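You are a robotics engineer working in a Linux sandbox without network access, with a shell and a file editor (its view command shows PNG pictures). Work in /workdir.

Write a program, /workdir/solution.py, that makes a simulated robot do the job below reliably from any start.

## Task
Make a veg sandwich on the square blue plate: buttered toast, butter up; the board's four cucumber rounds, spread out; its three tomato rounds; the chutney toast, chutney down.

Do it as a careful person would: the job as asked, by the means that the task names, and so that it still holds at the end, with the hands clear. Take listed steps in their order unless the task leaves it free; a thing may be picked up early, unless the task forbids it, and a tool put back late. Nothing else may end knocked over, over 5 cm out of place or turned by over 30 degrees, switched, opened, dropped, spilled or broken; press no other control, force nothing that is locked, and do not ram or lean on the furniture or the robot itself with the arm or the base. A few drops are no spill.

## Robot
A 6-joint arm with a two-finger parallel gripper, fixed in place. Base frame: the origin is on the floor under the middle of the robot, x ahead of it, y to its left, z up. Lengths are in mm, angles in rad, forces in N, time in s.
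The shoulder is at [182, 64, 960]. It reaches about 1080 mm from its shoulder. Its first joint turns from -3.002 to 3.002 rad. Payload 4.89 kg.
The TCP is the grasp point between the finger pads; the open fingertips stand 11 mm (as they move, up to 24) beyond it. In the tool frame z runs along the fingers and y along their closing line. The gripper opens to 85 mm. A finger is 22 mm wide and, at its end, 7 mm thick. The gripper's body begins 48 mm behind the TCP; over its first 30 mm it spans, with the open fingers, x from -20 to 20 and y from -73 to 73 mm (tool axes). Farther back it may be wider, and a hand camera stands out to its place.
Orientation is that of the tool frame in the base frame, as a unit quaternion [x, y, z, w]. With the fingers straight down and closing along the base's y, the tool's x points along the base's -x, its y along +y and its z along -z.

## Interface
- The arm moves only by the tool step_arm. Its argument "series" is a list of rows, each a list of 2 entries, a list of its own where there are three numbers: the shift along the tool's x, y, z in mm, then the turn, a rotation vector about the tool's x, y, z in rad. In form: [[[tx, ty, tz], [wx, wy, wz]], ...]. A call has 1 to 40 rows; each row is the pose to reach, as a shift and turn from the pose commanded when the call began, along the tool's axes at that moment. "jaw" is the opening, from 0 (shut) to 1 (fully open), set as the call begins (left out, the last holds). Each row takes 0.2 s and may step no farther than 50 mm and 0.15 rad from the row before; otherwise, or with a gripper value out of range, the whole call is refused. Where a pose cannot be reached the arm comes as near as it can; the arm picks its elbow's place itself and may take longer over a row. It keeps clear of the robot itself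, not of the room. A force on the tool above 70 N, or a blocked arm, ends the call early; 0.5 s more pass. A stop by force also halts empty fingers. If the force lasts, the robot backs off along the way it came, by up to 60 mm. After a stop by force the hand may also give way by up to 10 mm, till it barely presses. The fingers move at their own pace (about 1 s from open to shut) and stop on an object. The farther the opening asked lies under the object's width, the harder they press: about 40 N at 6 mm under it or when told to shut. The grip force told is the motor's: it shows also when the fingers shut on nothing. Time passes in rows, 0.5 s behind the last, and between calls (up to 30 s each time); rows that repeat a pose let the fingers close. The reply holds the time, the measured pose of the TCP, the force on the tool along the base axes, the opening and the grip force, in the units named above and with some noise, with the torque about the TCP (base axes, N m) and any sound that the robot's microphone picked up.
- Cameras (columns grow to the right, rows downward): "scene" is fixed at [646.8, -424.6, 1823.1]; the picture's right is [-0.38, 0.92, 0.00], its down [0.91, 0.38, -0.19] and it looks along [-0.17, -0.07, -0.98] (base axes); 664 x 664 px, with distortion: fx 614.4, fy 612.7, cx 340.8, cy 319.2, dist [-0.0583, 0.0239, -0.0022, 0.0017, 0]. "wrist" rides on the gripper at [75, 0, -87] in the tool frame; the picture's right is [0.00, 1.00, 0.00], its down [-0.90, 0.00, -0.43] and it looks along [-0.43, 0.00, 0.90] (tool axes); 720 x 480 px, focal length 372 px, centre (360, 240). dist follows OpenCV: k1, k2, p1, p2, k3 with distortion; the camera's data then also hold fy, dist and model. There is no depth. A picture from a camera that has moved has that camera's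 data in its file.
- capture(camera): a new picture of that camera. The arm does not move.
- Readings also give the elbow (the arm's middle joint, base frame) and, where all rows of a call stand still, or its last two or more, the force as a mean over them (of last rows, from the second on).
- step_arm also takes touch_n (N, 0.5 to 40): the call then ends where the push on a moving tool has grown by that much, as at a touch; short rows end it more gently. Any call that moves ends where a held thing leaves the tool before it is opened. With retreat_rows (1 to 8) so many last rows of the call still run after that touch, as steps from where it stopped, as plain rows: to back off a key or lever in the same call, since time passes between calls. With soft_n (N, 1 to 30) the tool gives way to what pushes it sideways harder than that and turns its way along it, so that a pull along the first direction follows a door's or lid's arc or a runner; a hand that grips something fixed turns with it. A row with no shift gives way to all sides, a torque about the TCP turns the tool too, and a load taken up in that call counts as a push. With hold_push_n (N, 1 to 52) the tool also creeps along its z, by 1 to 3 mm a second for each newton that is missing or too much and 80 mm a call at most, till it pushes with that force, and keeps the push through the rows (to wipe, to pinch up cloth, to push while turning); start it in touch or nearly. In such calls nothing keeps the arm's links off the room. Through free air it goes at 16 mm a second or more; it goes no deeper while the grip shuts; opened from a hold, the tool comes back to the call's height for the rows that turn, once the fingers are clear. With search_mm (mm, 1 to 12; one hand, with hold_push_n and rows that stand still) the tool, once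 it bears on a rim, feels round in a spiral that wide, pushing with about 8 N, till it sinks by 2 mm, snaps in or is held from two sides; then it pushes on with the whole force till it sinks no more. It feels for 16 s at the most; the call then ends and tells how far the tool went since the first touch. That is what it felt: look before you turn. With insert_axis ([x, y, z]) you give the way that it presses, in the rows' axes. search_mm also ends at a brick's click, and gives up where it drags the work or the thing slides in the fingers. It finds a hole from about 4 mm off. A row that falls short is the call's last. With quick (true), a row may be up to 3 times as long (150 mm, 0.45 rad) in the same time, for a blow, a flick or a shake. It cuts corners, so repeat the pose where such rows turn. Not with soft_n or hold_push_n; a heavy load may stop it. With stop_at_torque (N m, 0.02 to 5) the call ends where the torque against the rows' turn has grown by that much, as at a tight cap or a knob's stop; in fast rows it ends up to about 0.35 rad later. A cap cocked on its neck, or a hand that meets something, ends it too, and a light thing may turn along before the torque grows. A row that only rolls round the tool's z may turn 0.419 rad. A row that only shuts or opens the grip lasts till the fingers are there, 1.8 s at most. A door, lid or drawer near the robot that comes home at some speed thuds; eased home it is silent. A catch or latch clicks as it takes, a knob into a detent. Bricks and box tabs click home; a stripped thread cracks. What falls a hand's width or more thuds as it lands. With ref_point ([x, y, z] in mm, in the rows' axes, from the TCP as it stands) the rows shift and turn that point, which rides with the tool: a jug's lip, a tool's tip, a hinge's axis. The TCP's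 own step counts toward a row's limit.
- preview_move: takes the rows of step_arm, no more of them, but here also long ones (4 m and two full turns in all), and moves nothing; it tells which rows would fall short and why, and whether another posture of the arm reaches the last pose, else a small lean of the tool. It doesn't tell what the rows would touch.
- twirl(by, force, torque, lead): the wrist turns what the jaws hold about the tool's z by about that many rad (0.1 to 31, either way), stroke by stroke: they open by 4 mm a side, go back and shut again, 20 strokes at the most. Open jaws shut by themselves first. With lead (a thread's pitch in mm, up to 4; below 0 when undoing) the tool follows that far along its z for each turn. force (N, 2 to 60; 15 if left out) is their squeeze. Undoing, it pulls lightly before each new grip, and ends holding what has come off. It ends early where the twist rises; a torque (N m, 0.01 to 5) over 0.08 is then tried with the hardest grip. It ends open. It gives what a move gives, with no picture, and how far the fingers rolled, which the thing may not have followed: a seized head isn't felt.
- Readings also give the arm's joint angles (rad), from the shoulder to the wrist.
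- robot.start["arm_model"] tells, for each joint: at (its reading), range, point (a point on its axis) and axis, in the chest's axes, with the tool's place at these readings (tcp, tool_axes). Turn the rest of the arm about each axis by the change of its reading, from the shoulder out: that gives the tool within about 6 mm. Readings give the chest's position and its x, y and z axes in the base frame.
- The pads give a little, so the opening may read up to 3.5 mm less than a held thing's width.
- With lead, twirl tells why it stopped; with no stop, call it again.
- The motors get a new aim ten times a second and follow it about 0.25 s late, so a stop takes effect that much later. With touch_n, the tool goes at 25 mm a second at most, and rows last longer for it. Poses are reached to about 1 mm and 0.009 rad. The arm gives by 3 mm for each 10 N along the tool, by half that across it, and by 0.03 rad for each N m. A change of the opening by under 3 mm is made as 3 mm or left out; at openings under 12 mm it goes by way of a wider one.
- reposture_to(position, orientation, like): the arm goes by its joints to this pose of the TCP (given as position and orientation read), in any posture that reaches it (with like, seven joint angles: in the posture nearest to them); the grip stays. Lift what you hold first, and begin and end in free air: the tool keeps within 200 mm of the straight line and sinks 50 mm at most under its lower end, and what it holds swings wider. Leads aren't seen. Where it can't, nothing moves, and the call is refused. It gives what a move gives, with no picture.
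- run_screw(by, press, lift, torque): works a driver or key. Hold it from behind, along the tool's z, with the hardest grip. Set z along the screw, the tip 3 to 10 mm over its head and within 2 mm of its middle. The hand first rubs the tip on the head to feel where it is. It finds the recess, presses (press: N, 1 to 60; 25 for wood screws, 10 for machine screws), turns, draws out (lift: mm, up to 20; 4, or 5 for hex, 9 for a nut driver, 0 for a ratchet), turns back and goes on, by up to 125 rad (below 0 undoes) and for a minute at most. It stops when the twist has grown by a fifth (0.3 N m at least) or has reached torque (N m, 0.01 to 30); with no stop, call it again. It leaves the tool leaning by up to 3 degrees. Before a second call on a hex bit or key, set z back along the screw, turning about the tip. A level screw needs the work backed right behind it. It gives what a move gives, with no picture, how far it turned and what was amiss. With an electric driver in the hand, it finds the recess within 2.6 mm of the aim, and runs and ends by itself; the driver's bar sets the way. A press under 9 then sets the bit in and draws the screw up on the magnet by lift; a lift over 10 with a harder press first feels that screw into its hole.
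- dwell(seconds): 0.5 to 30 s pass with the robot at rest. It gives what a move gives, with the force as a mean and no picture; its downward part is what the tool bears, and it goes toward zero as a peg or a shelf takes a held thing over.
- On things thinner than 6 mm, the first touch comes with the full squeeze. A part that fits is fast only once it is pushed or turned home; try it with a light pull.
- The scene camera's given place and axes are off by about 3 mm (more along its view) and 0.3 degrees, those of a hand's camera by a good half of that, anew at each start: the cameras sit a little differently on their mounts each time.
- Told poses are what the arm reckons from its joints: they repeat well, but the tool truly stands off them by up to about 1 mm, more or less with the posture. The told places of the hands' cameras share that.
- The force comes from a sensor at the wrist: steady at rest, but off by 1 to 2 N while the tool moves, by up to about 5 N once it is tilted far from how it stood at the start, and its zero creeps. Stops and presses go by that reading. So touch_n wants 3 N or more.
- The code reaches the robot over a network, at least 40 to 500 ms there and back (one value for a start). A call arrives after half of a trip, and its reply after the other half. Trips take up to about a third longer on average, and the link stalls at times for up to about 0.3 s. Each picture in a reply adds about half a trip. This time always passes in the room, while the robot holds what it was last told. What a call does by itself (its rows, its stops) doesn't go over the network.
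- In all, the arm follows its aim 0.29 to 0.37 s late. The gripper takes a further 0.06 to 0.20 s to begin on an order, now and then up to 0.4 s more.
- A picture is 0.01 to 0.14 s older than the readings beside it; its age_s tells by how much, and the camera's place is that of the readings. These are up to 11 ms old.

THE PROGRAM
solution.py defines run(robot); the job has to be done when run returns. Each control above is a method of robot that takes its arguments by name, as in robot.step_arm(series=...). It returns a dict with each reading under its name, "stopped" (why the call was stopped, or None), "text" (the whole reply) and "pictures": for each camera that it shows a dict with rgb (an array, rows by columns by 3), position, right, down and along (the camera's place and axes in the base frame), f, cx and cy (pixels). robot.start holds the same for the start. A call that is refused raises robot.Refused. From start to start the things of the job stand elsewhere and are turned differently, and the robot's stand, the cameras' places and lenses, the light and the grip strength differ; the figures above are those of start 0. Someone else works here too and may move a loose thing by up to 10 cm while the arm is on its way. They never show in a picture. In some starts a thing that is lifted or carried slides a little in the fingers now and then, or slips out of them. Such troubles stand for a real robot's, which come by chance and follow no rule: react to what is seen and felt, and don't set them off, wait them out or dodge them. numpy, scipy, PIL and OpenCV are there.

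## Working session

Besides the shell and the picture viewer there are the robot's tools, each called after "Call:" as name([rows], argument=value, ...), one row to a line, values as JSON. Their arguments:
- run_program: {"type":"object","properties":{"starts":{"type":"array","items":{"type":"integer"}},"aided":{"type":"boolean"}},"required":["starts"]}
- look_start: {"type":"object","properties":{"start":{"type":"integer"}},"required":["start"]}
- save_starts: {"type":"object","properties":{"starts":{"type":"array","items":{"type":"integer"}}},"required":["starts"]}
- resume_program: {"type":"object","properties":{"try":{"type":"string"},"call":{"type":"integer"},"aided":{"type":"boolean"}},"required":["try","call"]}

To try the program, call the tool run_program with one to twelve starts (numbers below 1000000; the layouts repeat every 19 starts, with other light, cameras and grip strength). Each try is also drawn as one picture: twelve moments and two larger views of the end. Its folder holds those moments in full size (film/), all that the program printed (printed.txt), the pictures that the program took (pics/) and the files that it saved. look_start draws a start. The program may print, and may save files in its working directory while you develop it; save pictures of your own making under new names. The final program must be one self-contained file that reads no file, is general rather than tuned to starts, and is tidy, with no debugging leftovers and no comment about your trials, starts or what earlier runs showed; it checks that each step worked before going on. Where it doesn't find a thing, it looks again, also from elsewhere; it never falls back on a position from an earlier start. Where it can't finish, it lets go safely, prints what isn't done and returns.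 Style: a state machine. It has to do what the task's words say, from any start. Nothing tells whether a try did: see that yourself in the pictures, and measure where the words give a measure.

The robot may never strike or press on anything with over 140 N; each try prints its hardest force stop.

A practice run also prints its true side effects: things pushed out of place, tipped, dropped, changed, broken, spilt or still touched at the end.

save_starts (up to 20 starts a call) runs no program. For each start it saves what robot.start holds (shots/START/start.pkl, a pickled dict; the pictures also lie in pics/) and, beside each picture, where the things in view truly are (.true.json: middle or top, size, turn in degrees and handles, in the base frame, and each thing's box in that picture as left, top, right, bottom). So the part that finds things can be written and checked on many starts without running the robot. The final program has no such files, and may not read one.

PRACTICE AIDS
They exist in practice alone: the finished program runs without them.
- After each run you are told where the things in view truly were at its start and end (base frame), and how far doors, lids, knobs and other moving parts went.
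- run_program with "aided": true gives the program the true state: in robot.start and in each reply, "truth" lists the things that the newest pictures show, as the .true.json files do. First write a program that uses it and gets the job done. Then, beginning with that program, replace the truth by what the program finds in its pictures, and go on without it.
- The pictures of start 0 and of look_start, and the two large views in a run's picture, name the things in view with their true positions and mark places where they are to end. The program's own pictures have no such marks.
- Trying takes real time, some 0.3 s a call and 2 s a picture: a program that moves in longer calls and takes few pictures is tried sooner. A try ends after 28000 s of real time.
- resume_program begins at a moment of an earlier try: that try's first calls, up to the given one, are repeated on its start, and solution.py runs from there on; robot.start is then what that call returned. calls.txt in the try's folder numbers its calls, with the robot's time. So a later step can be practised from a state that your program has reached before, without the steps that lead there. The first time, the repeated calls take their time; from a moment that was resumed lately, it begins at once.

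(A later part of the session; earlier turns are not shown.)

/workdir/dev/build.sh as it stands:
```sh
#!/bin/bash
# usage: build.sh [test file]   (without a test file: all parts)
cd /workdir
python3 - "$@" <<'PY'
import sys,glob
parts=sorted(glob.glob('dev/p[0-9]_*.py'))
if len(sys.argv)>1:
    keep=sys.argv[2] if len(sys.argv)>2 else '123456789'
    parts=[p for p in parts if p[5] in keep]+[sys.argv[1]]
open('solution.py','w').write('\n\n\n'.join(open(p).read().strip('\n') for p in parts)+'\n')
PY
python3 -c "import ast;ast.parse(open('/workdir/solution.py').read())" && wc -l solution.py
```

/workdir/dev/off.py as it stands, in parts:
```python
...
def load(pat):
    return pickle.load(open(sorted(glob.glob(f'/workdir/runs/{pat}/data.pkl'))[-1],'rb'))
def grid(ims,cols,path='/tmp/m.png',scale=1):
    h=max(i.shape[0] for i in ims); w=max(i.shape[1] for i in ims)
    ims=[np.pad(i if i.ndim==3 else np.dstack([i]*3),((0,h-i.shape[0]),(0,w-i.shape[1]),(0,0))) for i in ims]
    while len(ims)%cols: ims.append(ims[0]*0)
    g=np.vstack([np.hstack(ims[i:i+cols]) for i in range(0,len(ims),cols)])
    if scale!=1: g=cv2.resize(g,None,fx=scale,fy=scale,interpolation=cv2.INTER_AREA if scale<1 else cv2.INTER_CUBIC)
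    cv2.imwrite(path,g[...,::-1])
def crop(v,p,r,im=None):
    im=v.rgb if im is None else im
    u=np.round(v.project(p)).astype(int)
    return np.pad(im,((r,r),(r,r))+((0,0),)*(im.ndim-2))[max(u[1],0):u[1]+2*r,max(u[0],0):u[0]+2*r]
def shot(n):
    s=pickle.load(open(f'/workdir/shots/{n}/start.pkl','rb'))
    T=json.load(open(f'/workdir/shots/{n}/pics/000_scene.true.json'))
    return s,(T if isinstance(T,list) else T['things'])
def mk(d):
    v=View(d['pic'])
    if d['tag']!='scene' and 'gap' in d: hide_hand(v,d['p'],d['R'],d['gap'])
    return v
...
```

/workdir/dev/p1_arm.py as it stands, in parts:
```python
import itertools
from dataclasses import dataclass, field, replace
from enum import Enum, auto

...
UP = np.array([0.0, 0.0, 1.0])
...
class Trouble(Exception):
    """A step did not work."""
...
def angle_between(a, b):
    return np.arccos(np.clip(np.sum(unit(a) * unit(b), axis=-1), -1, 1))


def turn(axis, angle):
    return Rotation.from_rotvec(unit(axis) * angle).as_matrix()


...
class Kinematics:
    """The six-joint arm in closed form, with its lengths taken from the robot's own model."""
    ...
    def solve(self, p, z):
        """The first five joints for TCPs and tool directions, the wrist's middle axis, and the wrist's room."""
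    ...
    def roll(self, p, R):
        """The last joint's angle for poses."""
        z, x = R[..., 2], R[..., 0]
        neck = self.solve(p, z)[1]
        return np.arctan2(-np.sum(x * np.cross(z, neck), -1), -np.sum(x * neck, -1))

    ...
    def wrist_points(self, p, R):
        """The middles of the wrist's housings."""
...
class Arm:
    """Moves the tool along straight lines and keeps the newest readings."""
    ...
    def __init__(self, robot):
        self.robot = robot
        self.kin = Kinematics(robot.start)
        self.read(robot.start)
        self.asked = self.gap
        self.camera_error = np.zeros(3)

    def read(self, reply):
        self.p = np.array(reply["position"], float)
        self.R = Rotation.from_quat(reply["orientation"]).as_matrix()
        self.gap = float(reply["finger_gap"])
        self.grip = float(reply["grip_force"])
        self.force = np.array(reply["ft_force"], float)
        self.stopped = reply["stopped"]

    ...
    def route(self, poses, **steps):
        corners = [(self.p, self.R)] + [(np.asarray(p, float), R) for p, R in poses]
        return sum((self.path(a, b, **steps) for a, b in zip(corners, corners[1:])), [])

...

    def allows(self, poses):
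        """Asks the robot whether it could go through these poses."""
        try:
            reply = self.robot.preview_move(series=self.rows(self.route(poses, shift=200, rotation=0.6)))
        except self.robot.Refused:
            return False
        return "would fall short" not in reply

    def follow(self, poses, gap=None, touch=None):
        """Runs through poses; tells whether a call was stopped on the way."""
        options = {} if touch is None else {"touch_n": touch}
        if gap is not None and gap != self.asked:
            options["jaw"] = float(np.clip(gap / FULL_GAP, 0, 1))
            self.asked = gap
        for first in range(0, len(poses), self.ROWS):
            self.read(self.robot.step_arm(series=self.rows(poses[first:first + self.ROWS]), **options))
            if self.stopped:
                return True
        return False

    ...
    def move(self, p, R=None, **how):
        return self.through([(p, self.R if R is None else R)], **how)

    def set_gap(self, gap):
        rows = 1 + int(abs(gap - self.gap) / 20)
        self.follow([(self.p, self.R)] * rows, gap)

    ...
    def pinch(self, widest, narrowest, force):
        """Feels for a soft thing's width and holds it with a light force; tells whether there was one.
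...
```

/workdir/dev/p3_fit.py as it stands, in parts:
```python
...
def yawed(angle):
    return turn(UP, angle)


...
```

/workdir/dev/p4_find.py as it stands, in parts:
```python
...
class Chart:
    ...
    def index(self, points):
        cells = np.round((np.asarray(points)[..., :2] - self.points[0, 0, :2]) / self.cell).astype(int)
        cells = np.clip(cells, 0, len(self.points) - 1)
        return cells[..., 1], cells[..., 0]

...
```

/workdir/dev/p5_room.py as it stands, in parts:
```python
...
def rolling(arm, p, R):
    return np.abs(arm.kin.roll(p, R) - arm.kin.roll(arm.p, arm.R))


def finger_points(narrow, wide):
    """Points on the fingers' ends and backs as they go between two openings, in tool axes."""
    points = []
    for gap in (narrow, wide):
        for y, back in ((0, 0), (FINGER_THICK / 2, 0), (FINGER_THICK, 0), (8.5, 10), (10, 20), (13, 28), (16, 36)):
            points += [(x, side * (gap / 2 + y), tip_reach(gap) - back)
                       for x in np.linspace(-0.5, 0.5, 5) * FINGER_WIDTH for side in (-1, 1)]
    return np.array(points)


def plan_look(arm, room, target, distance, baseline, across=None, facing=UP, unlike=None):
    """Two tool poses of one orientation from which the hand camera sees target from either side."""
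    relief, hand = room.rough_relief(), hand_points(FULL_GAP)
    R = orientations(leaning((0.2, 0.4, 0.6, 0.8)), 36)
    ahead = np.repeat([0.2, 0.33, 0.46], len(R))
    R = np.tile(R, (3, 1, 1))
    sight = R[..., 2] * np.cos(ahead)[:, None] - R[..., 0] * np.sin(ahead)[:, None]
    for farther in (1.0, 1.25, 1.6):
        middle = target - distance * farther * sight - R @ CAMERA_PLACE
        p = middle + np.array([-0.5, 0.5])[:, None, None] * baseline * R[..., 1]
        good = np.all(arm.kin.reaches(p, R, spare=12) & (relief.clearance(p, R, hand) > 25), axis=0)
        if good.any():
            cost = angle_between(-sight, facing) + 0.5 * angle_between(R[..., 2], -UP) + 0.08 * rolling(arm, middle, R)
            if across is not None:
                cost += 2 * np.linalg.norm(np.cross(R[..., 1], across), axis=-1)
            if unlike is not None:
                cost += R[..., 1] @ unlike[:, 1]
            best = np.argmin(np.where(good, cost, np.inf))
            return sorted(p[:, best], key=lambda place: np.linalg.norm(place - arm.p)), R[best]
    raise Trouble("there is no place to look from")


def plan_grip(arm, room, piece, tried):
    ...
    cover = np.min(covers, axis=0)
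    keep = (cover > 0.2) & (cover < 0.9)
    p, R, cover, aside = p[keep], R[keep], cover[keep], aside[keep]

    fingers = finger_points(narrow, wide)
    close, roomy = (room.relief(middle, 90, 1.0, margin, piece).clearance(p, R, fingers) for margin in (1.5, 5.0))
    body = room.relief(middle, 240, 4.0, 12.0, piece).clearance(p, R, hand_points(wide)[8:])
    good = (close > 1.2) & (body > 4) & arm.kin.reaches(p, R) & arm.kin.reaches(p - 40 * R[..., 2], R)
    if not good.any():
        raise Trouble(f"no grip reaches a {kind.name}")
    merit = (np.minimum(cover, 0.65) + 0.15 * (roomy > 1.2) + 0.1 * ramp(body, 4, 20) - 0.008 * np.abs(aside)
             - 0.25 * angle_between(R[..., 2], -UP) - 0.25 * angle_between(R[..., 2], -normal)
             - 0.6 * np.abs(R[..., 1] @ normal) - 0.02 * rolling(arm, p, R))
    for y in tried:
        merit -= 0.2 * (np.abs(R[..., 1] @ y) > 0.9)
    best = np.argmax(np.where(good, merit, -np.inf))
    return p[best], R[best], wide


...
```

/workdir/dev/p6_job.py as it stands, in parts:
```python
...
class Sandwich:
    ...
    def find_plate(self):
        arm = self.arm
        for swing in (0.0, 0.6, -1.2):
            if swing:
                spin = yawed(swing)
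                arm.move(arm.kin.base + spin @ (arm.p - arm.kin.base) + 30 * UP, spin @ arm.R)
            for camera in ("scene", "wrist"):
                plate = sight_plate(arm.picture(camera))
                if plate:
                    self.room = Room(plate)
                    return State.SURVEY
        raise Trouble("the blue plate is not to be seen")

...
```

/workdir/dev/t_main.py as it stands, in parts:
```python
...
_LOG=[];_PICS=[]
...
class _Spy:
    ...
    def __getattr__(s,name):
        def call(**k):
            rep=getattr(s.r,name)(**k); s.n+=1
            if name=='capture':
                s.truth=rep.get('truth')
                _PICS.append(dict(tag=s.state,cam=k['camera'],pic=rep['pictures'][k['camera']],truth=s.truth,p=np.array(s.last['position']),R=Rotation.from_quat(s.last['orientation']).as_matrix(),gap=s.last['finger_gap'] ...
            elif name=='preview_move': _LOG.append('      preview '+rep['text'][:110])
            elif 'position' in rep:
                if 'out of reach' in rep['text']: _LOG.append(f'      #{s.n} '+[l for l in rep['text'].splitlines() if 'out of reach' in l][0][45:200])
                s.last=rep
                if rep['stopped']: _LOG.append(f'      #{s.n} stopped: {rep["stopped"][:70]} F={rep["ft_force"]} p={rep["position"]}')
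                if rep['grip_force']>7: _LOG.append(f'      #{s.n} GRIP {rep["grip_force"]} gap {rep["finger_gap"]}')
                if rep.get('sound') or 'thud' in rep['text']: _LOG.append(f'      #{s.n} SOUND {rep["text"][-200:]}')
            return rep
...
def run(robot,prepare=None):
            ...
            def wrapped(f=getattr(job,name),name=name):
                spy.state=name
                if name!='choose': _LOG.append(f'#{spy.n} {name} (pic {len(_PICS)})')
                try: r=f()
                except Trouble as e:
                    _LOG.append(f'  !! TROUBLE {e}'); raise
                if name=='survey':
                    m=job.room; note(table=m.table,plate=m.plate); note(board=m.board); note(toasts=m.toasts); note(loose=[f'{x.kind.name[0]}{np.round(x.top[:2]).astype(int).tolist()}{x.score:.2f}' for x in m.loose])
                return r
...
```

View /tmp/m.png

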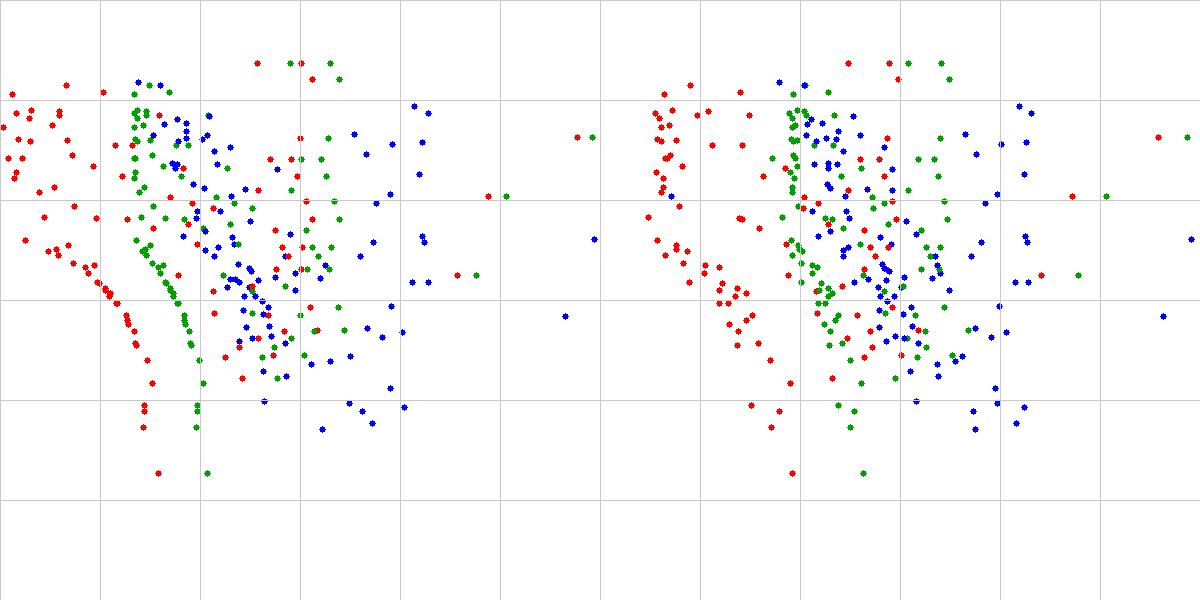

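```bash
cd /workdir; cat > /tmp/a.py <<'E'
exec(open('/workdir/dev/off.py').read())
s,T=shot(3); k=Kinematics(s)
P=pickle.load(open('runs/020_start22/probe.pkl','rb'))
np.set_printoptions(suppress=True,linewidth=200)
rows=[]
for p,R,t in P:
    if p is None or 'body' not in t: continue
    w=k.wrist_points(p,R)-k.base; j=k.solve(p,R[:,2])[0]
    if np.linalg.norm(w[3])<165 or np.linalg.norm(w[2,:2])<150: continue
    rows.append(np.r_[j,k.roll(p,R),w[3]+[60,0,0],w[1]+[60,0,0]])
rows=np.array(rows); rows=rows[np.argsort(rows[:,3])]
for r in rows: print(r[:6].round(2),r[6:].round())
print([x[2] for x in P if x[0] is None][:8])
E
python3 /tmp/a.py
```

```text
[-1.85 -0.31  2.05  0.95  1.69 -1.64] [ -11. -248.  337.   98. -352.  265.]
[-1.1  -0.75  2.33  1.01  2.29 -0.58] [ 107.  -92.  307.  264. -106.  253.]
[-1.87 -0.13  2.18  1.08  1.54 -0.06] [ -27. -279.  241.   84. -372.  158.]
[-1.93 -0.56  2.32  1.19  1.43 -2.74] [   4. -149.  285.   99. -275.  230.]
[-1.94  0.49  1.37  1.23  1.31  0.65] [-148. -538.  263.  -52. -662.  204.]
[-1.69 -0.43  2.41  1.25  1.85 -2.72] [  38. -182.  232.  162. -273.  165.]
[-1.87 -0.69  2.45  1.31  1.89  0.34] [  26. -110.  254.  127. -236.  211.]
[-1.88 -0.19  1.97  1.33  1.64  0.74] [ -32. -287.  337.   68. -414.  293.]
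[-1.61 -0.63  2.43  1.34  1.79  0.96] [  55. -132.  255.  186. -226.  210.]
[-1.26 -0.34  2.46  1.34  2.22 -1.39] [ 119. -183.  196.  268. -210.  126.]
[-1.88  0.    2.34  1.4   1.57 -2.62] [ -26. -270.  153.   84. -366.   72.]
[-0.99 -0.63  2.51  1.41  2.29 -1.34] [ 128. -103.  224.  289. -103.  179.]
[-1.85 -0.17  2.31  1.43  1.74 -2.31] [ -11. -249.  209.   97. -358.  144.]
[-1.11 -0.42  2.49  1.44  2.06 -2.  ] [ 136. -153.  202.  292. -165.  144.]
[-2.08 -0.76  2.52  1.46  1.39 -1.1 ] [  15.  -81.  233.   85. -230.  203.]
[-0.95 -0.31  2.51  1.47  2.16  1.53] [ 169. -153.  175.  322. -137.  109.]
[-1.9  -0.16  1.99  1.49  0.86  0.25] [ -41. -295.  320.   55. -428.  287.]
[-1.87 -0.87  2.48  1.5   1.41  1.12] [  40.  -65.  260.  140. -199.  248.]
[-1.55 -0.54  2.6   1.52  2.12  0.48] [  63. -127.  180.  199. -210.  128.]
[-1.88 -0.26  2.43  1.56  1.04 -2.77] [  -6. -203.  191.   96. -323.  135.]
[-1.93  0.01  2.23  1.57  1.5  -1.23] [ -50. -292.  180.   48. -413.  118.]
[-2.03 -0.85  2.51  1.58  1.58 -1.7 ] [  28.  -64.  244.  103. -214.  235.]
[-1.67 -0.42  2.57  1.63  1.87 -0.92] [  45. -153.  172.  170. -252.  122.]
[-1.89  0.36  1.73  1.65  0.66  0.85] [ -95. -463.  203.    3. -592.  160.]
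[-1.57 -0.19  2.61  1.67  1.89 -1.08] [  60. -179.  125.  194. -253.   57.]
[-1.66 -0.04  2.55  1.69  1.71  0.2 ] [  40. -213.  109.  167. -293.   35.]
[-0.96 -0.68  2.64  1.69  2.34 -1.03] [116. -79. 182. 281. -80. 155.]
[-1.85  0.03  2.46  1.72  1.67  0.21] [ -10. -242.  113.   99. -348.   44.]
[-1.64  0.29  2.33  1.74  1.58 -1.18] [  37. -317.   69.  166. -390.   -7.]
[-1.92  0.1   2.32  1.74  1.55  0.25] [ -44. -283.  130.   54. -403.   68.]
[-1.89 -0.79  2.63  1.79  1.68  0.33] [  36.  -71.  194.  132. -208.  189.]
[-1.91 -0.03  2.22  1.83  1.25 -0.69] [ -42. -289.  199.   54. -422.  164.]
[-1.86 -0.76  2.73  1.87  1.79 -0.86] [  40.  -65.  154.  140. -199.  143.]
[-1.9   0.41  1.91  1.9   1.2  -2.69] [ -88. -433.  124.    9. -563.   84.]
[-1.9  -0.23  2.52  1.94  0.93 -0.54] [  -5. -187.  156.   91. -319.  122.]
[-1.89 -0.14  2.13  1.95  1.64 -1.47] [ -33. -286.  261.   63. -422.  257.]
[-0.96  0.23  2.58  2.    2.13 -2.62] [ 188. -185.   43.  338. -165.  -30.]
[-1.18  0.3   2.45  2.01  2.2   1.41] [ 164. -253.   44.  316. -271.  -23.]
[-1.91  0.23  2.41  2.04  1.27 -2.21] [ -35. -268.   69.   64. -390.   12.]
[-1.65  0.04  2.57  2.11  1.46 -2.38] [  43. -214.   86.  169. -312.   38.]
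[-1.88 -0.09  2.2   2.13  1.37  0.44] [ -32. -283.  224.   65. -420.  226.]
[-1.09  0.22  2.54  2.16  2.29  1.25] [ 171. -213.   53.  328. -224.   -3.]
[-1.85 -0.19  2.23  2.19  1.34  0.26] [ -15. -260.  240.   87. -392.  255.]
[-1.91  0.05  2.29  2.38  1.16  0.5 ] [ -42. -285.  153.   50. -424.  157.]
[-1.86  0.34  2.54  2.55  0.77  0.9 ] [  -9. -233.   21.   93. -361.  -11.]
[-1.87  0.15  2.44  2.68  1.36 -1.43] [ -20. -256.   85.   78. -391.   93.]
[-1.87  0.21  2.48  2.7   1.48 -1.23] [ -16. -247.   62.   83. -382.   63.]
[-1.97  0.21  2.33  2.8   1.09 -0.59] [ -60. -286.   92.   26. -427.  117.]
[-1.89  0.04  2.33  3.04  1.48  1.07] [ -31. -274.  144.   72. -391.  206.]
[-1.86 -0.05  2.33  3.12  1.4   0.01] [ -19. -264.  170.   90. -366.  245.]
[-1.87  0.04  2.38  3.13  1.52  0.62] [ -22. -264.  131.   84. -376.  196.]
[-1.11  0.83  2.72  4.35  2.11  1.36] [ 130. -142.  -73.  281. -145.   -1.]
['would fall short: row 4, 5, 6, 7, 8, 9, 10, 11, 12, 13, 14, 15, 16, 17, 18, 19, ', 'would fall short: row 5, 6, 7, 8, 9, 10, 11, 12, 13, 14, 15, 16, 17, 18, 19, 20,', 'would fall short: row 4, 5, 6, 7, 8, 9, 10, 11, 12, 13, 14, 15, 16, 17, 18, 19, ', 'every row is in reach', 'would fall short: row 4, 5, 6, 7, 8, 9, 10, 11, 12, 13, 14, 15, 16, 17, 18, 19, ', 'would fall short: row 5, 6, 7, 8, 9, 10, 11, 12, 13, 14, 15, 16, 17, 18, 19, 20,', 'would fall short: row 4, 5, 6, 7, 8, 9, 10, 11, 12, 13, 14, 15, 16, 17, 18, 19, ', 'would fall short: row 5, 6, 7, 8, 9, 10, 11, 12, 13, 14, 15, 16, 17, 18, 19, 20,']
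```

```bash
cd /workdir
cat > dev/ed.py <<'E'
import os; os.chdir('/workdir/dev')
import glob
def F(n): return glob.glob(f'/workdir/dev/p{n}_*.py')[0] if isinstance(n,int) else n
def sub(f,a,b,n=1):
    f=F(f); s=open(f).read(); assert s.count(a)>=1,(f,a); open(f,'w').write(s.replace(a,b) if n==0 else s.replace(a,b,n))
def between(f,a,b,new):
    f=F(f); s=open(f).read(); i=s.index(a); j=s.index(b,i+1) if b else len(s); open(f,'w').write(s[:i]+new+s[j:])
E
python3 - <<'E'
exec(open('/workdir/dev/ed.py').read())
sub(1,"import itertools\n","import itertools\nimport re\n")
between(1,"    def allows(","    def follow(",'''    def first_short(self, poses):
        """Asks the robot which of the poses is the first that it can't reach, if any."""
        short = self.robot.preview_move(series=self.rows(poses)).get("would fall short")
        return int(re.search(r"\\d+", short)[0]) - 1 if short else None

    def allows(self, poses):
        try:
            return self.first_short(self.route(poses, shift=200, rotation=0.6)) is None
        except self.robot.Refused:
            return False

    def swung(self, angle):
        """The present pose, swung round the first joint."""
        return self.kin.base + turn(UP, angle) @ (self.p - self.kin.base), turn(UP, angle) @ self.R

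    def learn_swing(self):
        """Narrows the first joint's range to where the arm stays clear of the robot's own stand."""
        now = self.kin.solve(self.p, self.R[:, 2])[0][0]
        for end, sign in enumerate((-1, 1)):
            angles = sign * 0.04 * np.arange(1, self.ROWS + 1)
            short = self.first_short([self.swung(angle) for angle in angles])
            if short is not None:
                self.kin.limits[0, end] = now + angles[short]

''')
sub(1,"        self.camera_error = np.zeros(3)\n","        self.camera_error = np.zeros(3)\n        self.learn_swing()\n")
sub(6,'''                spin = yawed(swing)
                arm.move(arm.kin.base + spin @ (arm.p - arm.kin.base) + 30 * UP, spin @ arm.R)''','''                p, R = arm.swung(swing)
                arm.move(p + 30 * UP, R)''')
sub(5,"def finger_points(",'''def first_allowed(arm, cost, p, R):
    """The cheapest of the poses that the robot says it can reach, or None; p may hold several places for each R."""
    cost = cost.copy()
    for _ in range(12):
        best = np.argmin(cost)
        if np.isinf(cost[best]):
            break
        if arm.allows([(place, R[best]) for place in p[..., best, :].reshape(-1, 3)]):
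            return best
        cost[(R[..., 2] @ R[best, :, 2] > 0.98) & (R[..., 1] @ R[best, :, 1] > 0.8)] = np.inf
    return None


def finger_points(''')
between(5,"        if good.any():\n            cost = angle_between(-sight","    raise Trouble(\"there is no place to look",'''        cost = angle_between(-sight, facing) + 0.5 * angle_between(R[..., 2], -UP) + 0.08 * rolling(arm, middle, R)
        if across is not None:
            cost += 2 * np.linalg.norm(np.cross(R[..., 1], across), axis=-1)
        if unlike is not None:
            cost += R[..., 1] @ unlike[:, 1]
        best = first_allowed(arm, np.where(good, cost, np.inf), p, R)
        if best is not None:
            return sorted(p[:, best], key=lambda place: np.linalg.norm(place - arm.p)), R[best]
''')
sub(5,'''    if not good.any():
        raise Trouble(f"no grip reaches a {kind.name}")
''','')
sub(5,'''    best = np.argmax(np.where(good, merit, -np.inf))
''','''    best = first_allowed(arm, np.where(good, -merit, np.inf), p, R) if good.any() else None
    if best is None:
        raise Trouble(f"no grip reaches a {kind.name}")
''')
between(5,'''    if not good.any():
        raise Trouble(f"no pose lays''',"    return p[best], R[best]\n",'''    best = first_allowed(arm, np.where(good, lift.sum(0) + lift[0] + 0.5 * rolling(arm, p, R), np.inf), p, R)
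    if best is None:
        raise Trouble(f"no pose lays a {kind.name} down")
''')
sub('t_main.py',"elif name=='preview_move': _LOG.append('      preview '+rep['text'][:110])","elif name=='preview_move':\n                if 'would fall short' in rep: _LOG.append('      preview '+rep['text'][rep['text'].index('('):][:70])")
sub('t_main.py',"except Trouble as e:","except Exception as e:")
E
dev/build.sh dev/t_main.py
```

```text
1443 solution.py
```

Call:
run_program(starts=[22], aided=true)

```text
start 22: the program ran to its end; ended at 490 s after 451 calls; force stops 0; side effects: sw tomato2 broken; picture: runs/021_start22/film.png
truly, at the start (base frame, mm): buttered toast middle [118.0, -464.0, 816.0], turned 176.0 degrees; cucumber round middle [729.0, -430.0, 775.0], turned -128.0 degrees; cucumber round middle [542.0, -550.0, 775.0], turned 63.0 degrees; cucumber round middle [537.0, -431.0, 775.0], turned 10.0 degrees; cucumber round middle [446.0, -458.0, 774.0], turned 171.0 degrees; tomato round middle [642.0, -534.0, 776.0], turned 163.0 degrees; tomato round middle [418.0, -545.0, 764.0], turned 170.0 degrees; tomato round middle [736.0, -574.0, 776.0], turned 88.0 degrees; chutney toast middle [114.0, -520.0, 816.0], turned 176.0 degrees; square blue plate middle [296.0, -468.0, 764.0], turned 2.0 degrees; pale wooden board middle [595.0, -495.0, 766.0], turned 180.0 degrees
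truly, at the end (base frame, mm): buttered toast middle [295.0, -466.0, 771.0], turned -88.0 degrees; chutney toast middle [295.0, -466.0, 799.0], turned 92.0 degrees; square blue plate middle [296.0, -468.0, 764.0], turned 2.0 degrees; toast rack middle [116.0, -492.0, 784.0], turned 176.0 degrees; bread slice middle [232.0, -738.0, 786.0]; bread slice middle [230.0, -741.0, 773.0]; steel chutney spoon middle [79.0, -738.0, 766.0], turned 84.0 degrees; plate of spare bread middle [230.0, -740.0, 769.0], turned 40.0 degrees; block of soft butter middle [439.0, -715.0, 777.0]; steel butter dish middle [440.0, -715.0, 767.0], turned 0.0 degrees
troubles: ['the fingers did not find a tomato round']
```

```bash
cd /workdir; cat runs/021_start22/log.txt | cut -c1-230
```

```text
      preview (row 27: the arm would meet the robot's body; short by 22.0 mm and 0.0
#2 find_plate (pic 0)
#3 survey (pic 1)
    table=758.74 plate=plate[296.1, -471.0, 763.2] t0 y1 s1.00  <err [0.1, -3.0, -0.8] t0 y2>
    board=board[596.0, -496.1, 764.7] t0 y-0 s0.65  <err [1.0, -1.1, -1.3] t0 y180>
    toasts=[top c[121.1, -463.5, 867.7] t0 y174 s0.86, top c[118.6, -521.0, 867.7] t0 y174 s0.82]
    loose=[c[734, -430]0.99, c[540, -434]0.82, c[544, -552]0.81, c[448, -460]0.57, t[740, -576]0.94, t[638, -540]0.72, t[422, -546]0.53]
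#14 calibrate (pic 6)
      preview (row 6: joint 6 at its end (1 is at the shoulder); short by 10.0 mm an
      #27 stopped: stopped in row 6: the force on the tool changed by as much as was aske F=[0.4, -0.4, 1.2] p=[295.5, -469.4, 789.4]
    error=[0.39, 1.25, -1.57] table=760.27 plate=plate[295.8, -469.1, 764.8] t0 y1 s0.99  <err [-0.2, -1.1, 0.8] t0 y2>
#28 take_toast (pic 10)
    crust=top c[115.8, -465.1, 868.8] t0 y176 s0.71 green=[-0.07999999821186066, -0.10000000149011612] mottle=[1.9500000476837158, 0.30000001192092896]  <err [-2.2, -1.1, 0.3] t90 y176>
    options=[[0.91, 1.57], [1.16, 1.57], [1.86, 3.14], [2.12, 3.14]]
#45 lay_toast (pic 12)
    plate=plate[297.2, -469.4, 764.8] t0 y2 s1.00  <err [1.2, -1.4, 0.8] t0 y2>
    
#54 check_toast (pic 14)
    plate=plate[295.8, -469.2, 764.8] t0 y1 s0.99  <err [-0.2, -1.2, 0.8] t0 y2>
    toast=toast[294.3, -466.8, 771.1] t1 y-178 s1.00 off=[-1.59, 2.46, -0.72] signs=[[0.02, 0.21], [0.02, 0.19]]  <err [-0.7, -0.8, 0.1] t0 y-88>
#59 take_round (pic 16)
    piece=cucum[729.2, -430.1, 776.9] t0 y-0 s0.98  <err [0.2, -0.1, 1.9] t0 y-128>
    gap=40.80 grip=1.60 lean=0.00 held=cucum[-0.2, -0.0, 18.9] t180 y-100 s0.00
#78 lay_round (pic 18)
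    seen=cucum[269.9, -493.4, 822.0] t2 y-42 s0.95 slid=[0.56, -0.56, 0.25] grip=1.40  <err [-1.1, -0.4, 1.0] t0 y-170>
    plate=plate[295.8, -469.1, 764.8] t0 y2 s1.00  <err [-0.2, -1.1, 0.8] t0 y2>
#86 check_round (pic 19)
    plate=plate[295.8, -468.9, 764.8] t0 y1 s0.99  <err [-0.2, -0.9, 0.8] t0 y2>
    found=cucum[270.6, -492.9, 782.7] t0 y0 s0.88 off=[0.62, -0.64, 0.88] flat=cucum[270.3, -493.0, 781.6] t0 y-0 s0.93  <err [-0.4, 0.1, 1.7] t0 y-170>  <err [-0.7, -0.0, 0.6] t0 y-170>
#91 take_round (pic 21)
    piece=cucum[536.7, -431.3, 777.3] t0 y0 s0.96  <err [-0.3, -0.3, 2.3] t0 y10>
    gap=39.60 grip=1.70 lean=0.00 held=cucum[0.0, -0.0, 20.1] t180 y-100 s0.00
#111 lay_round (pic 23)
    seen=cucum[267.3, -443.7, 822.9] t1 y-27 s0.96 slid=[0.34, 0.28, 0.14] grip=1.40  <err [-0.7, -0.7, 1.9] t0 y-17>
    plate=plate[295.4, -469.0, 764.8] t0 y1 s1.00  <err [-0.6, -1.0, 0.8] t0 y2>
#119 check_round (pic 24)
    plate=plate[296.0, -468.9, 764.8] t0 y1 s1.00  <err [0.0, -0.9, 0.8] t0 y2>
    found=cucum[268.8, -442.2, 782.3] t0 y-0 s0.81 off=[0.09, 0.01, 0.51] flat=cucum[268.8, -442.1, 781.6] t0 y-0 s0.90  <err [-0.2, -0.2, 1.3] t0 y-17>  <err [-0.2, -0.1, 0.6] t0 y-17>
#124 take_round (pic 26)
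    piece=cucum[542.0, -550.8, 777.3] t0 y0 s0.96  <err [-0.0, -0.8, 2.3] t0 y63>
    gap=41.20 grip=1.70 lean=0.00 held=cucum[0.1, -0.0, 19.4] t180 y-130 s0.00
#147 lay_round (pic 28)
    seen=cucum[319.9, -490.8, 822.7] t1 y-20 s0.96 slid=[0.0, -0.09, 0.14] grip=0.50  <err [-1.1, 0.2, 1.7] t0 y43>
    plate=plate[295.6, -469.1, 764.8] t0 y1 s1.00  <err [-0.4, -1.1, 0.8] t0 y2>
#155 check_round (pic 29)
    plate=plate[296.1, -469.1, 764.8] t0 y1 s0.99  <err [0.1, -1.1, 0.8] t0 y2>
    found=cucum[319.6, -490.6, 784.1] t0 y0 s0.82 off=[-0.63, 0.26, 2.29] flat=cucum[320.5, -490.7, 781.8] t0 y-0 s0.95  <err [-0.4, -0.6, 3.1] t0 y43>  <err [0.5, -0.7, 0.8] t0 y43>
#160 take_round (pic 31)
    piece=cucum[445.5, -458.3, 775.0] t32 y-10 s0.93  <err [-0.5, -0.3, 1.0] t32 y171>
    gap=41.20 grip=1.80 lean=8.59 held=cucum[-2.2, -0.0, 20.1] t156 y-171 s0.00
#188 lay_round (pic 33)
    seen=cucum[318.7, -440.2, 824.5] t1 y-53 s0.22 slid=[0.69, 0.6, 0.37] grip=1.40  <err [5.7, -5.2, -0.5] t9 y128>
    plate=plate[296.2, -469.4, 764.8] t0 y1 s1.00  <err [0.2, -1.4, 0.8] t0 y2>
#196 check_round (pic 34)
    plate=plate[295.7, -469.3, 764.8] t0 y2 s0.99  <err [-0.3, -1.3, 0.8] t0 y2>
    found=cucum[312.1, -435.2, 782.9] t0 y0 s0.85 off=[-6.23, 5.97, 1.08] flat=cucum[312.3, -435.1, 781.6] t0 y0 s0.96  <err [-0.9, -0.2, 1.9] t0 y128>  <err [-0.7, -0.1, 0.6] t0 y128>
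#201 take_round (pic 36)
    piece=tomat[736.1, -574.1, 777.0] t1 y0 s0.91  <err [0.1, -0.1, 1.0] t0 y88>
      #235 stopped: stopped in row 1: the held thing left the tool; the commanded pose is  F=[-0.2, 0.0, 0.2] p=[736.2, -573.7, 796.2]
  !! TROUBLE the fingers did not find a tomato round
#242 recover (pic 38)
#244 survey (pic 38)
    plate=plate[296.0, -469.7, 764.8] t0 y1 s1.00  <err [-0.0, -1.7, 0.8] t0 y2>
    table=760.27 plate=plate[296.0, -469.7, 764.8] t0 y1 s0.00  <err [-0.0, -1.7, 0.8] t0 y2>
    board=board[595.5, -495.8, 766.3] t0 y-0 s0.71  <err [0.5, -0.8, 0.3] t0 y180>
    toasts=[top c[114.8, -522.2, 869.3] t0 y174 s0.70]
    loose=[t[640, -537]0.95, t[738, -575]0.95, t[420, -549]0.64]
#255 take_round (pic 43)
    piece=tomat[641.6, -534.3, 776.5] t0 y0 s0.94  <err [-0.4, -0.3, 0.5] t0 y163>
    gap=43.20 grip=1.30 lean=0.00 held=tomat[-0.3, 0.0, 20.7] t180 y-80 s0.00
#282 lay_round (pic 45)
    seen=tomat[281.1, -491.0, 831.8] t1 y-25 s0.88 slid=[-0.53, 1.19, -0.12] grip=0.90  <err [-0.9, 1.0, 0.8] t0 y139>
    plate=plate[295.9, -468.8, 764.8] t0 y1 s1.00  <err [-0.1, -0.8, 0.8] t0 y2>
#290 check_round (pic 46)
    plate=plate[296.0, -469.1, 764.8] t0 y1 s1.00  <err [-0.0, -1.1, 0.8] t0 y2>
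    found=tomat[280.7, -492.0, 790.7] t0 y-1 s0.98 off=[-0.88, -1.19, 1.43] flat=tomat[280.2, -492.0, 789.2] t0 y-0 s0.92  <err [-0.3, 0.0, 1.7] t0 y139>  <err [-0.8, -0.0, 0.2] t0 y139>
#295 take_round (pic 48)
    piece=tomat[735.1, -573.2, 776.7] t4 y-1 s0.46  <err [-0.9, 0.8, 0.7] t0 y88>
    piece=tomat[736.7, -574.9, 777.9] t1 y0 s0.67  <err [0.7, -0.9, 1.9] t0 y88>
    gap=42.00 grip=3.30 lean=0.00 held=tomat[-0.4, -0.0, 19.4] t179 y170 s0.00
#337 lay_round (pic 52)
    seen=tomat[279.5, -441.7, 829.5] t1 y-42 s0.54 slid=[0.27, -1.39, 0.01] grip=2.80  <err [-0.5, -0.7, 1.5] t0 y45>
    plate=plate[295.9, -469.1, 764.8] t0 y2 s1.00  <err [-0.1, -1.1, 0.8] t0 y2>
#345 check_round (pic 53)
    plate=plate[295.5, -469.7, 764.8] t0 y2 s1.00  <err [-0.5, -1.7, 0.8] t0 y2>
    found=tomat[278.0, -442.0, 789.2] t2 y-1 s0.67 off=[-1.72, 1.98, -0.04] flat=tomat[280.0, -445.1, 789.2] t0 y-0 s0.72  <err [-2.0, 1.0, 0.2] t0 y45>  <err [0.0, -2.1, 0.2] t0 y45>
#350 take_round (pic 55)
    piece=tomat[419.1, -545.4, 762.6] t22 y-1 s0.23  <err [1.1, -0.4, -1.4] t0 y170>
    piece=tomat[417.3, -545.2, 766.1] t1 y-0 s0.92  <err [-0.7, -0.2, 2.1] t0 y170>
    gap=43.20 grip=1.20 lean=0.00 held=tomat[0.0, -0.1, 20.0] t179 y150 s0.00
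#396 lay_round (pic 59)
    seen=tomat[321.1, -466.7, 830.2] t1 y30 s0.72 slid=[0.36, -0.7, 0.06] grip=1.40  <err [-0.9, -0.7, 2.2] t0 y-161>
    plate=plate[295.5, -469.0, 764.8] t0 y1 s1.00  <err [-0.5, -1.0, 0.8] t0 y2>
#404 check_round (pic 60)
    plate=plate[295.7, -469.3, 764.8] t0 y1 s1.00  <err [-0.3, -1.3, 0.8] t0 y2>
    found=tomat[322.2, -466.5, 791.5] t1 y-0 s0.99 off=[0.59, -0.43, 2.27] flat=tomat[322.6, -466.0, 789.6] t0 y0 s0.90  <err [0.2, -0.5, 2.5] t0 y-161>  <err [0.6, 0.0, 0.6] t0 y-161>
#409 take_toast (pic 62)
    crust=top c[114.9, -521.5, 868.9] t0 y176 s0.63 green=[-0.10000000149011612, 0.15000000596046448] mottle=[1.7599999904632568, 0.8700000047683716]  <err [0.9, -1.5, 0.4] t90 y176>
    options=[[0.90, 1.57], [1.16, 1.57], [6.87, 3.14], [7.13, 3.14]]
#436 lay_toast (pic 64)
    plate=plate[297.2, -469.0, 764.8] t0 y1 s0.98  <err [1.2, -1.0, 0.8] t0 y2>
    
#445 check_toast (pic 66)
    plate=plate[295.5, -468.5, 764.8] t0 y2 s1.00  <err [-0.5, -0.5, 0.8] t0 y2>
    toast=toast[294.4, -466.5, 798.9] t1 y-178 s0.96 off=[0.5, -0.57, -0.91] signs=[[-0.09, 2.0], [-0.07, 1.88]]  <err [-0.6, -0.5, -0.1] t180 y92>
```

View /workdir/runs/021_start22/film.png

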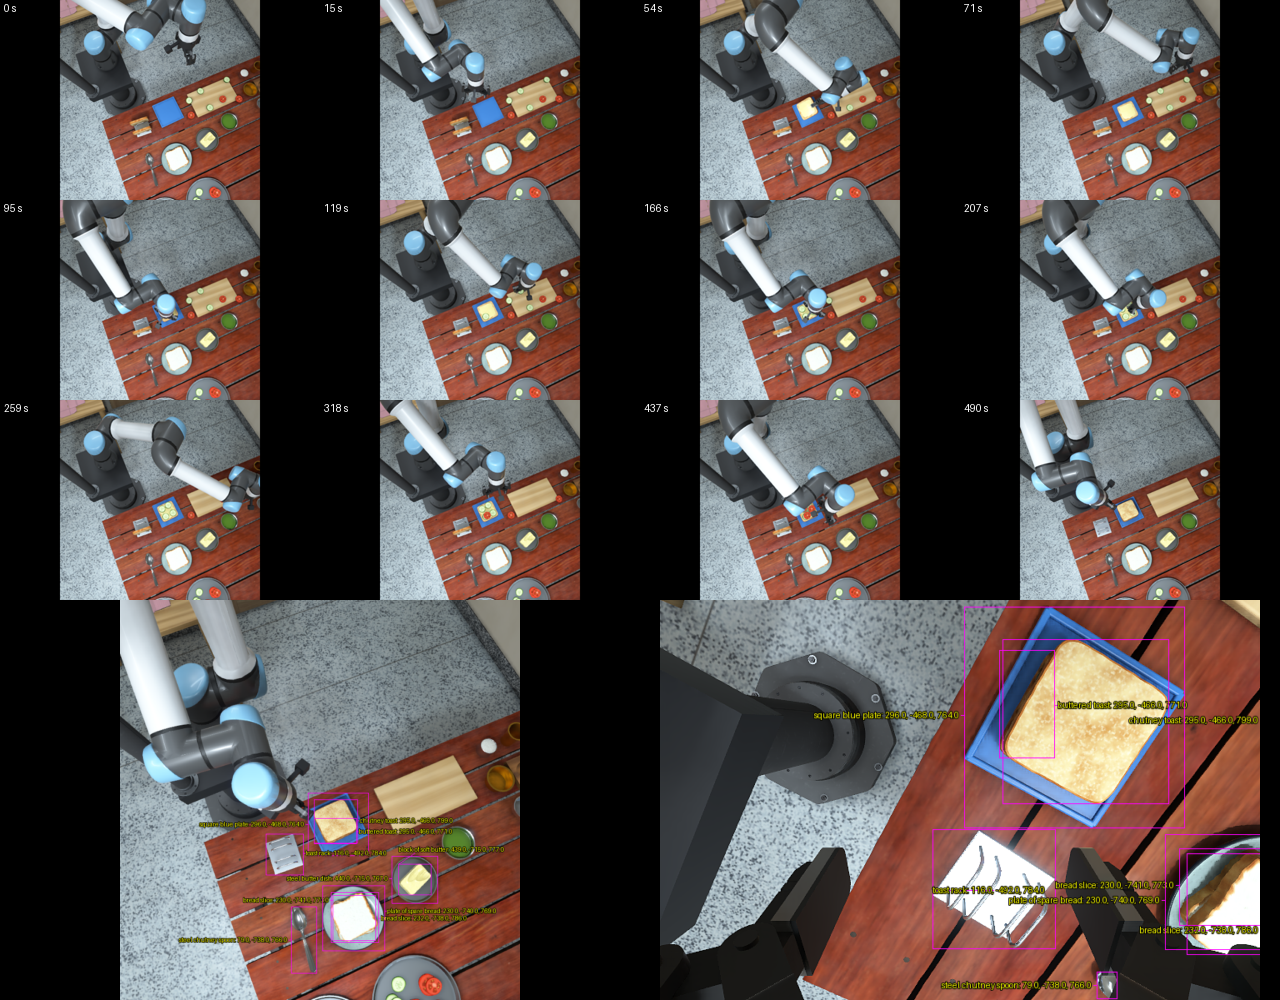

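```bash
cd /workdir
sed -n 203,243p runs/021_start22/calls.txt | tr '\n' ';'; cat > /tmp/a.py <<'E'
exec(open('/workdir/dev/off.py').read())
D=load('021_start22')
ims=[]
for i in (36,37,48,49,50,51):
    v=mk(D[i]); ims.append(cv2.resize(crop(v,np.array([736,-574,780.]),70),None,fx=2,fy=2))
for i in (52,53,33,34,60,61):
    v=mk(D[i]); ims.append(cv2.resize(crop(v,np.array([296,-468,790.]) if i not in (52,33) else D[i]['p']+D[i]['R'][:,2]*20,140),None,fx=1,fy=1))
grid(ims,6,scale=0.8)
E
python3 /tmp/a.py; cat > /tmp/t.py <<'E'
def run(robot):
    print(robot.start['position'],robot.start['finger_gap'],robot.start['grip_force'],robot.start['ft_force'])
    arm=Arm(robot); arm.asked=None
    f=arm.set_gap; o=[]
    def g(gap):
        f(gap); o.append(f'{gap:.2f}:{arm.gap}/{arm.grip}/{arm.force[2]}/{arm.p[2]}'+('!' if arm.stopped else ''))
    arm.set_gap=g
    print(arm.pinch(45.6,39,1.0)); print(' '.join(o))
E
dev/build.sh /tmp/t.py 12
```

```text
203 220.4 s step_arm;204 220.5 s capture;205 222.1 s step_arm;206 222.1 s capture;207 223.4 s preview_move;208 225.3 s step_arm;209 227.2 s step_arm;210 228.4 s step_arm;211 229.4 s step_arm;212 230.5 s step_arm;213 231.5 s step_arm;214 232.6 s step_arm;215 233.6 s step_arm;216 234.7 s step_arm;217 235.7 s step_arm;218 236.8 s step_arm;219 237.8 s step_arm;220 238.9 s step_arm;221 239.9 s step_arm;222 241.0 s step_arm;223 242.0 s step_arm;224 243.1 s step_arm;225 244.1 s step_arm;226 245.1 s step_arm;227 246.2 s step_arm;228 247.2 s step_arm;229 248.7 s step_arm;230 249.7 s step_arm;231 250.8 s dwell;232 251.8 s dwell;233 252.9 s dwell;234 253.9 s step_arm;235 255.6 s step_arm;236 256.7 s step_arm;237 257.9 s step_arm;238 258.9 s step_arm;239 260.0 s step_arm;240 261.1 s step_arm;241 262.2 s step_arm;242 263.4 s step_arm;243 264.5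 s step_arm;344 solution.py
```

View /tmp/m.png

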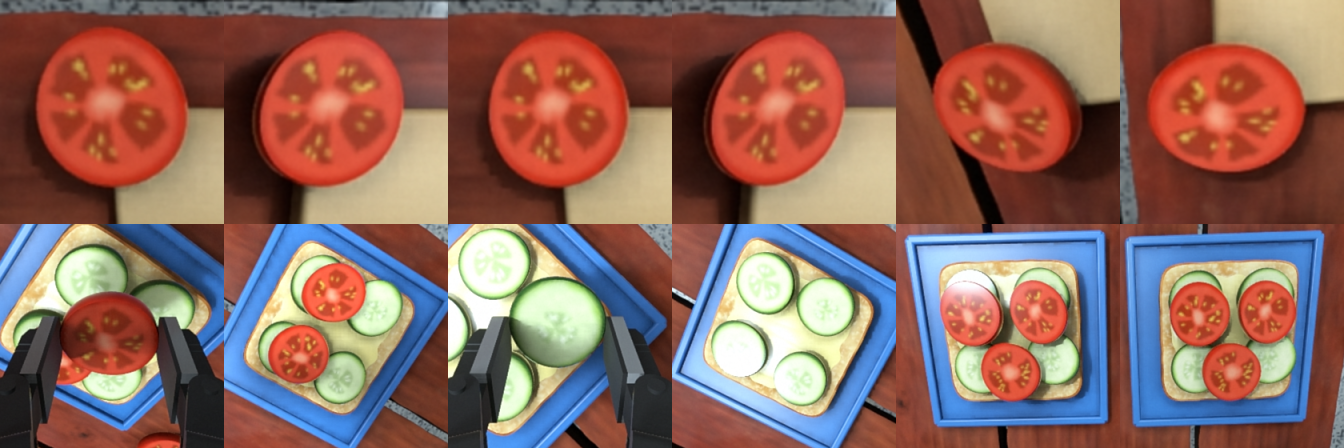

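Call:
resume_program(try="021_start22", call=209)

```text
start 22: the program ran to its end; ended at 258 s after 31 calls; force stops 0; side effects: sw tomato2 is still touched; picture: runs/022_start22/film.png
truly, at the start (base frame, mm): buttered toast middle [118.0, -464.0, 816.0], turned 176.0 degrees; cucumber round middle [729.0, -430.0, 775.0], turned -128.0 degrees; cucumber round middle [542.0, -550.0, 775.0], turned 63.0 degrees; cucumber round middle [537.0, -431.0, 775.0], turned 10.0 degrees; cucumber round middle [446.0, -458.0, 774.0], turned 171.0 degrees; tomato round middle [642.0, -534.0, 776.0], turned 163.0 degrees; tomato round middle [418.0, -545.0, 764.0], turned 170.0 degrees; tomato round middle [736.0, -574.0, 776.0], turned 88.0 degrees; chutney toast middle [114.0, -520.0, 816.0], turned 176.0 degrees; square blue plate middle [296.0, -468.0, 764.0], turned 2.0 degrees; pale wooden board middle [595.0, -495.0, 766.0], turned 180.0 degrees
truly, at the end (base frame, mm): buttered toast middle [295.0, -466.0, 771.0], turned -88.0 degrees; cucumber round middle [271.0, -493.0, 781.0], turned -170.0 degrees; cucumber round middle [320.0, -490.0, 781.0], turned 43.0 degrees; cucumber round middle [269.0, -442.0, 781.0], turned -17.0 degrees; cucumber round middle [313.0, -435.0, 781.0], turned 128.0 degrees; tomato round middle [642.0, -534.0, 776.0], turned 163.0 degrees; tomato round middle [418.0, -545.0, 764.0], turned 170.0 degrees; tomato round middle [736.0, -574.0, 776.0], turned 88.0 degrees; chutney toast middle [114.0, -520.0, 816.0], turned 176.0 degrees; square blue plate middle [296.0, -468.0, 764.0], turned 2.0 degrees; brass bowl middle [823.0, -550.0, 780.0], turned 180.0 degrees; small steel dip bowl middle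 [850.0, -662.0, 778.0], turned 0.0 degrees; pale wooden board middle [595.0, -495.0, 766.0], turned 180.0 degrees; steel bowl of green chutney middle [600.0, -672.0, 782.0], turned 0.0 degrees; brass tumbler middle [936.0, -440.0, 797.0], turned -180.0 degrees; teak coffee stand middle [1023.0, -555.0, 769.0], turned 180.0 degrees
[735.8, -574.2, 795.8] 54.0 0.0 [-0.1, 0.1, 0.9]
True
45.60:46.0/0.0/0.7/795.9 50.10:50.0/0.1/0.9/796.0 45.35:46.0/0.1/0.7/795.9 49.85:50.0/0.1/0.6/795.9 45.10:44.8/0.2/0.6/796.0 49.60:50.0/0.0/0.9/795.9 44.25:44.8/0.1/0.8/796.0 48.75:48.8/0.1/0.9/795.9 44.00:44.0/0.1/0.8/795.9 48.50:48.8/0.0/0.7/795.9 43.45:44.0/0.1/0.9/795.9 47.95:48.0/0.1/1.0/795.9 43.20:42.8/0.4/0.8/795.9 47.70:48.0/0.2/0.9/796.0 42.95:42.8/0.0/0.7/796.0 47.45:48.0/0.1/0.9/795.9 42.25:42.4/0.5/1.1/796.0 46.75:47.2/0.0/1.0/796.1 42.00:42.4/0.7/0.8/796.1 46.50:46.4/0.1/1.1/796.1 41.75:42.4/0.5/0.7/796.2 46.25:46.4/0.1/0.7/796.2 41.50:42.0/1.0/1.0/796.3
```

```bash
cd /workdir; cat > /tmp/t.py <<'E'
def run(robot):
    arm=Arm(robot); arm.asked=None
    out=open('trace.txt','w'); rng=np.random.default_rng(1)
    class S:
        Refused=robot.Refused; t=robot.start['time_s']
        def __getattr__(s,n):
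            def c(**k):
                r=getattr(robot,n)(**k); dt=r['time_s']-S.t; S.t=r['time_s']
                if n=='dwell': out.write(f",{r['grip_force']}")
                elif k.get('jaw',1)*85<44.2: out.write(f" {k['jaw']*85:.2f}:{r['finger_gap']}{'T' if dt>1.3 else ''}{'!' if r['stopped'] else ''}/{r['grip_force']}")
                return r
            return c
    arm.robot=S()
    for i in range(22):
        arm.set_gap(rng.uniform(49,54))
        out.write(f"\n{arm.pinch(rng.uniform(43.9,44.2),39,1.0)}|" if 0 else '\n'); ok=arm.pinch(rng.uniform(43.9,44.2),39,1.0)
        if not ok: break
    out.close()
E
dev/build.sh /tmp/t.py 12
```

```text
354 solution.py
```

Call:
resume_program(try="021_start22", call=209)

```text
start 22: the program ran to its end; ended at 266 s after 38 calls; force stops 0; side effects: sw tomato2 broken; picture: runs/023_start22/film.png
truly, at the start (base frame, mm): buttered toast middle [118.0, -464.0, 816.0], turned 176.0 degrees; cucumber round middle [729.0, -430.0, 775.0], turned -128.0 degrees; cucumber round middle [542.0, -550.0, 775.0], turned 63.0 degrees; cucumber round middle [537.0, -431.0, 775.0], turned 10.0 degrees; cucumber round middle [446.0, -458.0, 774.0], turned 171.0 degrees; tomato round middle [642.0, -534.0, 776.0], turned 163.0 degrees; tomato round middle [418.0, -545.0, 764.0], turned 170.0 degrees; tomato round middle [736.0, -574.0, 776.0], turned 88.0 degrees; chutney toast middle [114.0, -520.0, 816.0], turned 176.0 degrees; square blue plate middle [296.0, -468.0, 764.0], turned 2.0 degrees; pale wooden board middle [595.0, -495.0, 766.0], turned 180.0 degrees
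truly, at the end (base frame, mm): buttered toast middle [295.0, -466.0, 771.0], turned -88.0 degrees; cucumber round middle [271.0, -493.0, 781.0], turned -170.0 degrees; cucumber round middle [320.0, -490.0, 781.0], turned 43.0 degrees; cucumber round middle [269.0, -442.0, 781.0], turned -17.0 degrees; cucumber round middle [313.0, -435.0, 781.0], turned 128.0 degrees; tomato round middle [642.0, -534.0, 776.0], turned 163.0 degrees; tomato round middle [418.0, -545.0, 764.0], turned 170.0 degrees; tomato round middle [736.0, -575.0, 776.0], turned 88.0 degrees; chutney toast middle [114.0, -520.0, 816.0], turned 176.0 degrees; square blue plate middle [296.0, -468.0, 764.0], turned 2.0 degrees; brass bowl middle [823.0, -550.0, 780.0], turned 180.0 degrees; small steel dip bowl middle [850.0, -662.0, 778.0], turned 0.0 degrees; pale wooden board middle [595.0, -495.0, 766.0], turned 180.0 degrees; steel bowl of green chutney middle [600.0, -672.0, 782.0], turned 0.0 degrees; brass tumbler middle [936.0, -440.0, 797.0], turned -180.0 degrees; teak coffee stand middle [1023.0, -555.0, 769.0], turned 180.0 degrees
```

```bash
cd /workdir; cat runs/023*/trace.txt
```

```text
 44.19:44.0/0.1 43.45:44.0/0.1 43.20:42.8/0.3 42.25:42.0/0.9,0.4,0.5 42.00:42.4/0.2 41.75:42.4/0.1 41.50:42.0/0.6,0.9,1.0,1.3 41.25:41.6T!/0.0 41.00:40.8/0.0 40.25:40.8/0.1 40.00:40.0/0.6,0.9,0.3 39.75:40.0/0.2 39.45:40.4/0.1 43.95:44.0/0.1 39.20:39.6/0.3 43.70:43.2/0.0
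```

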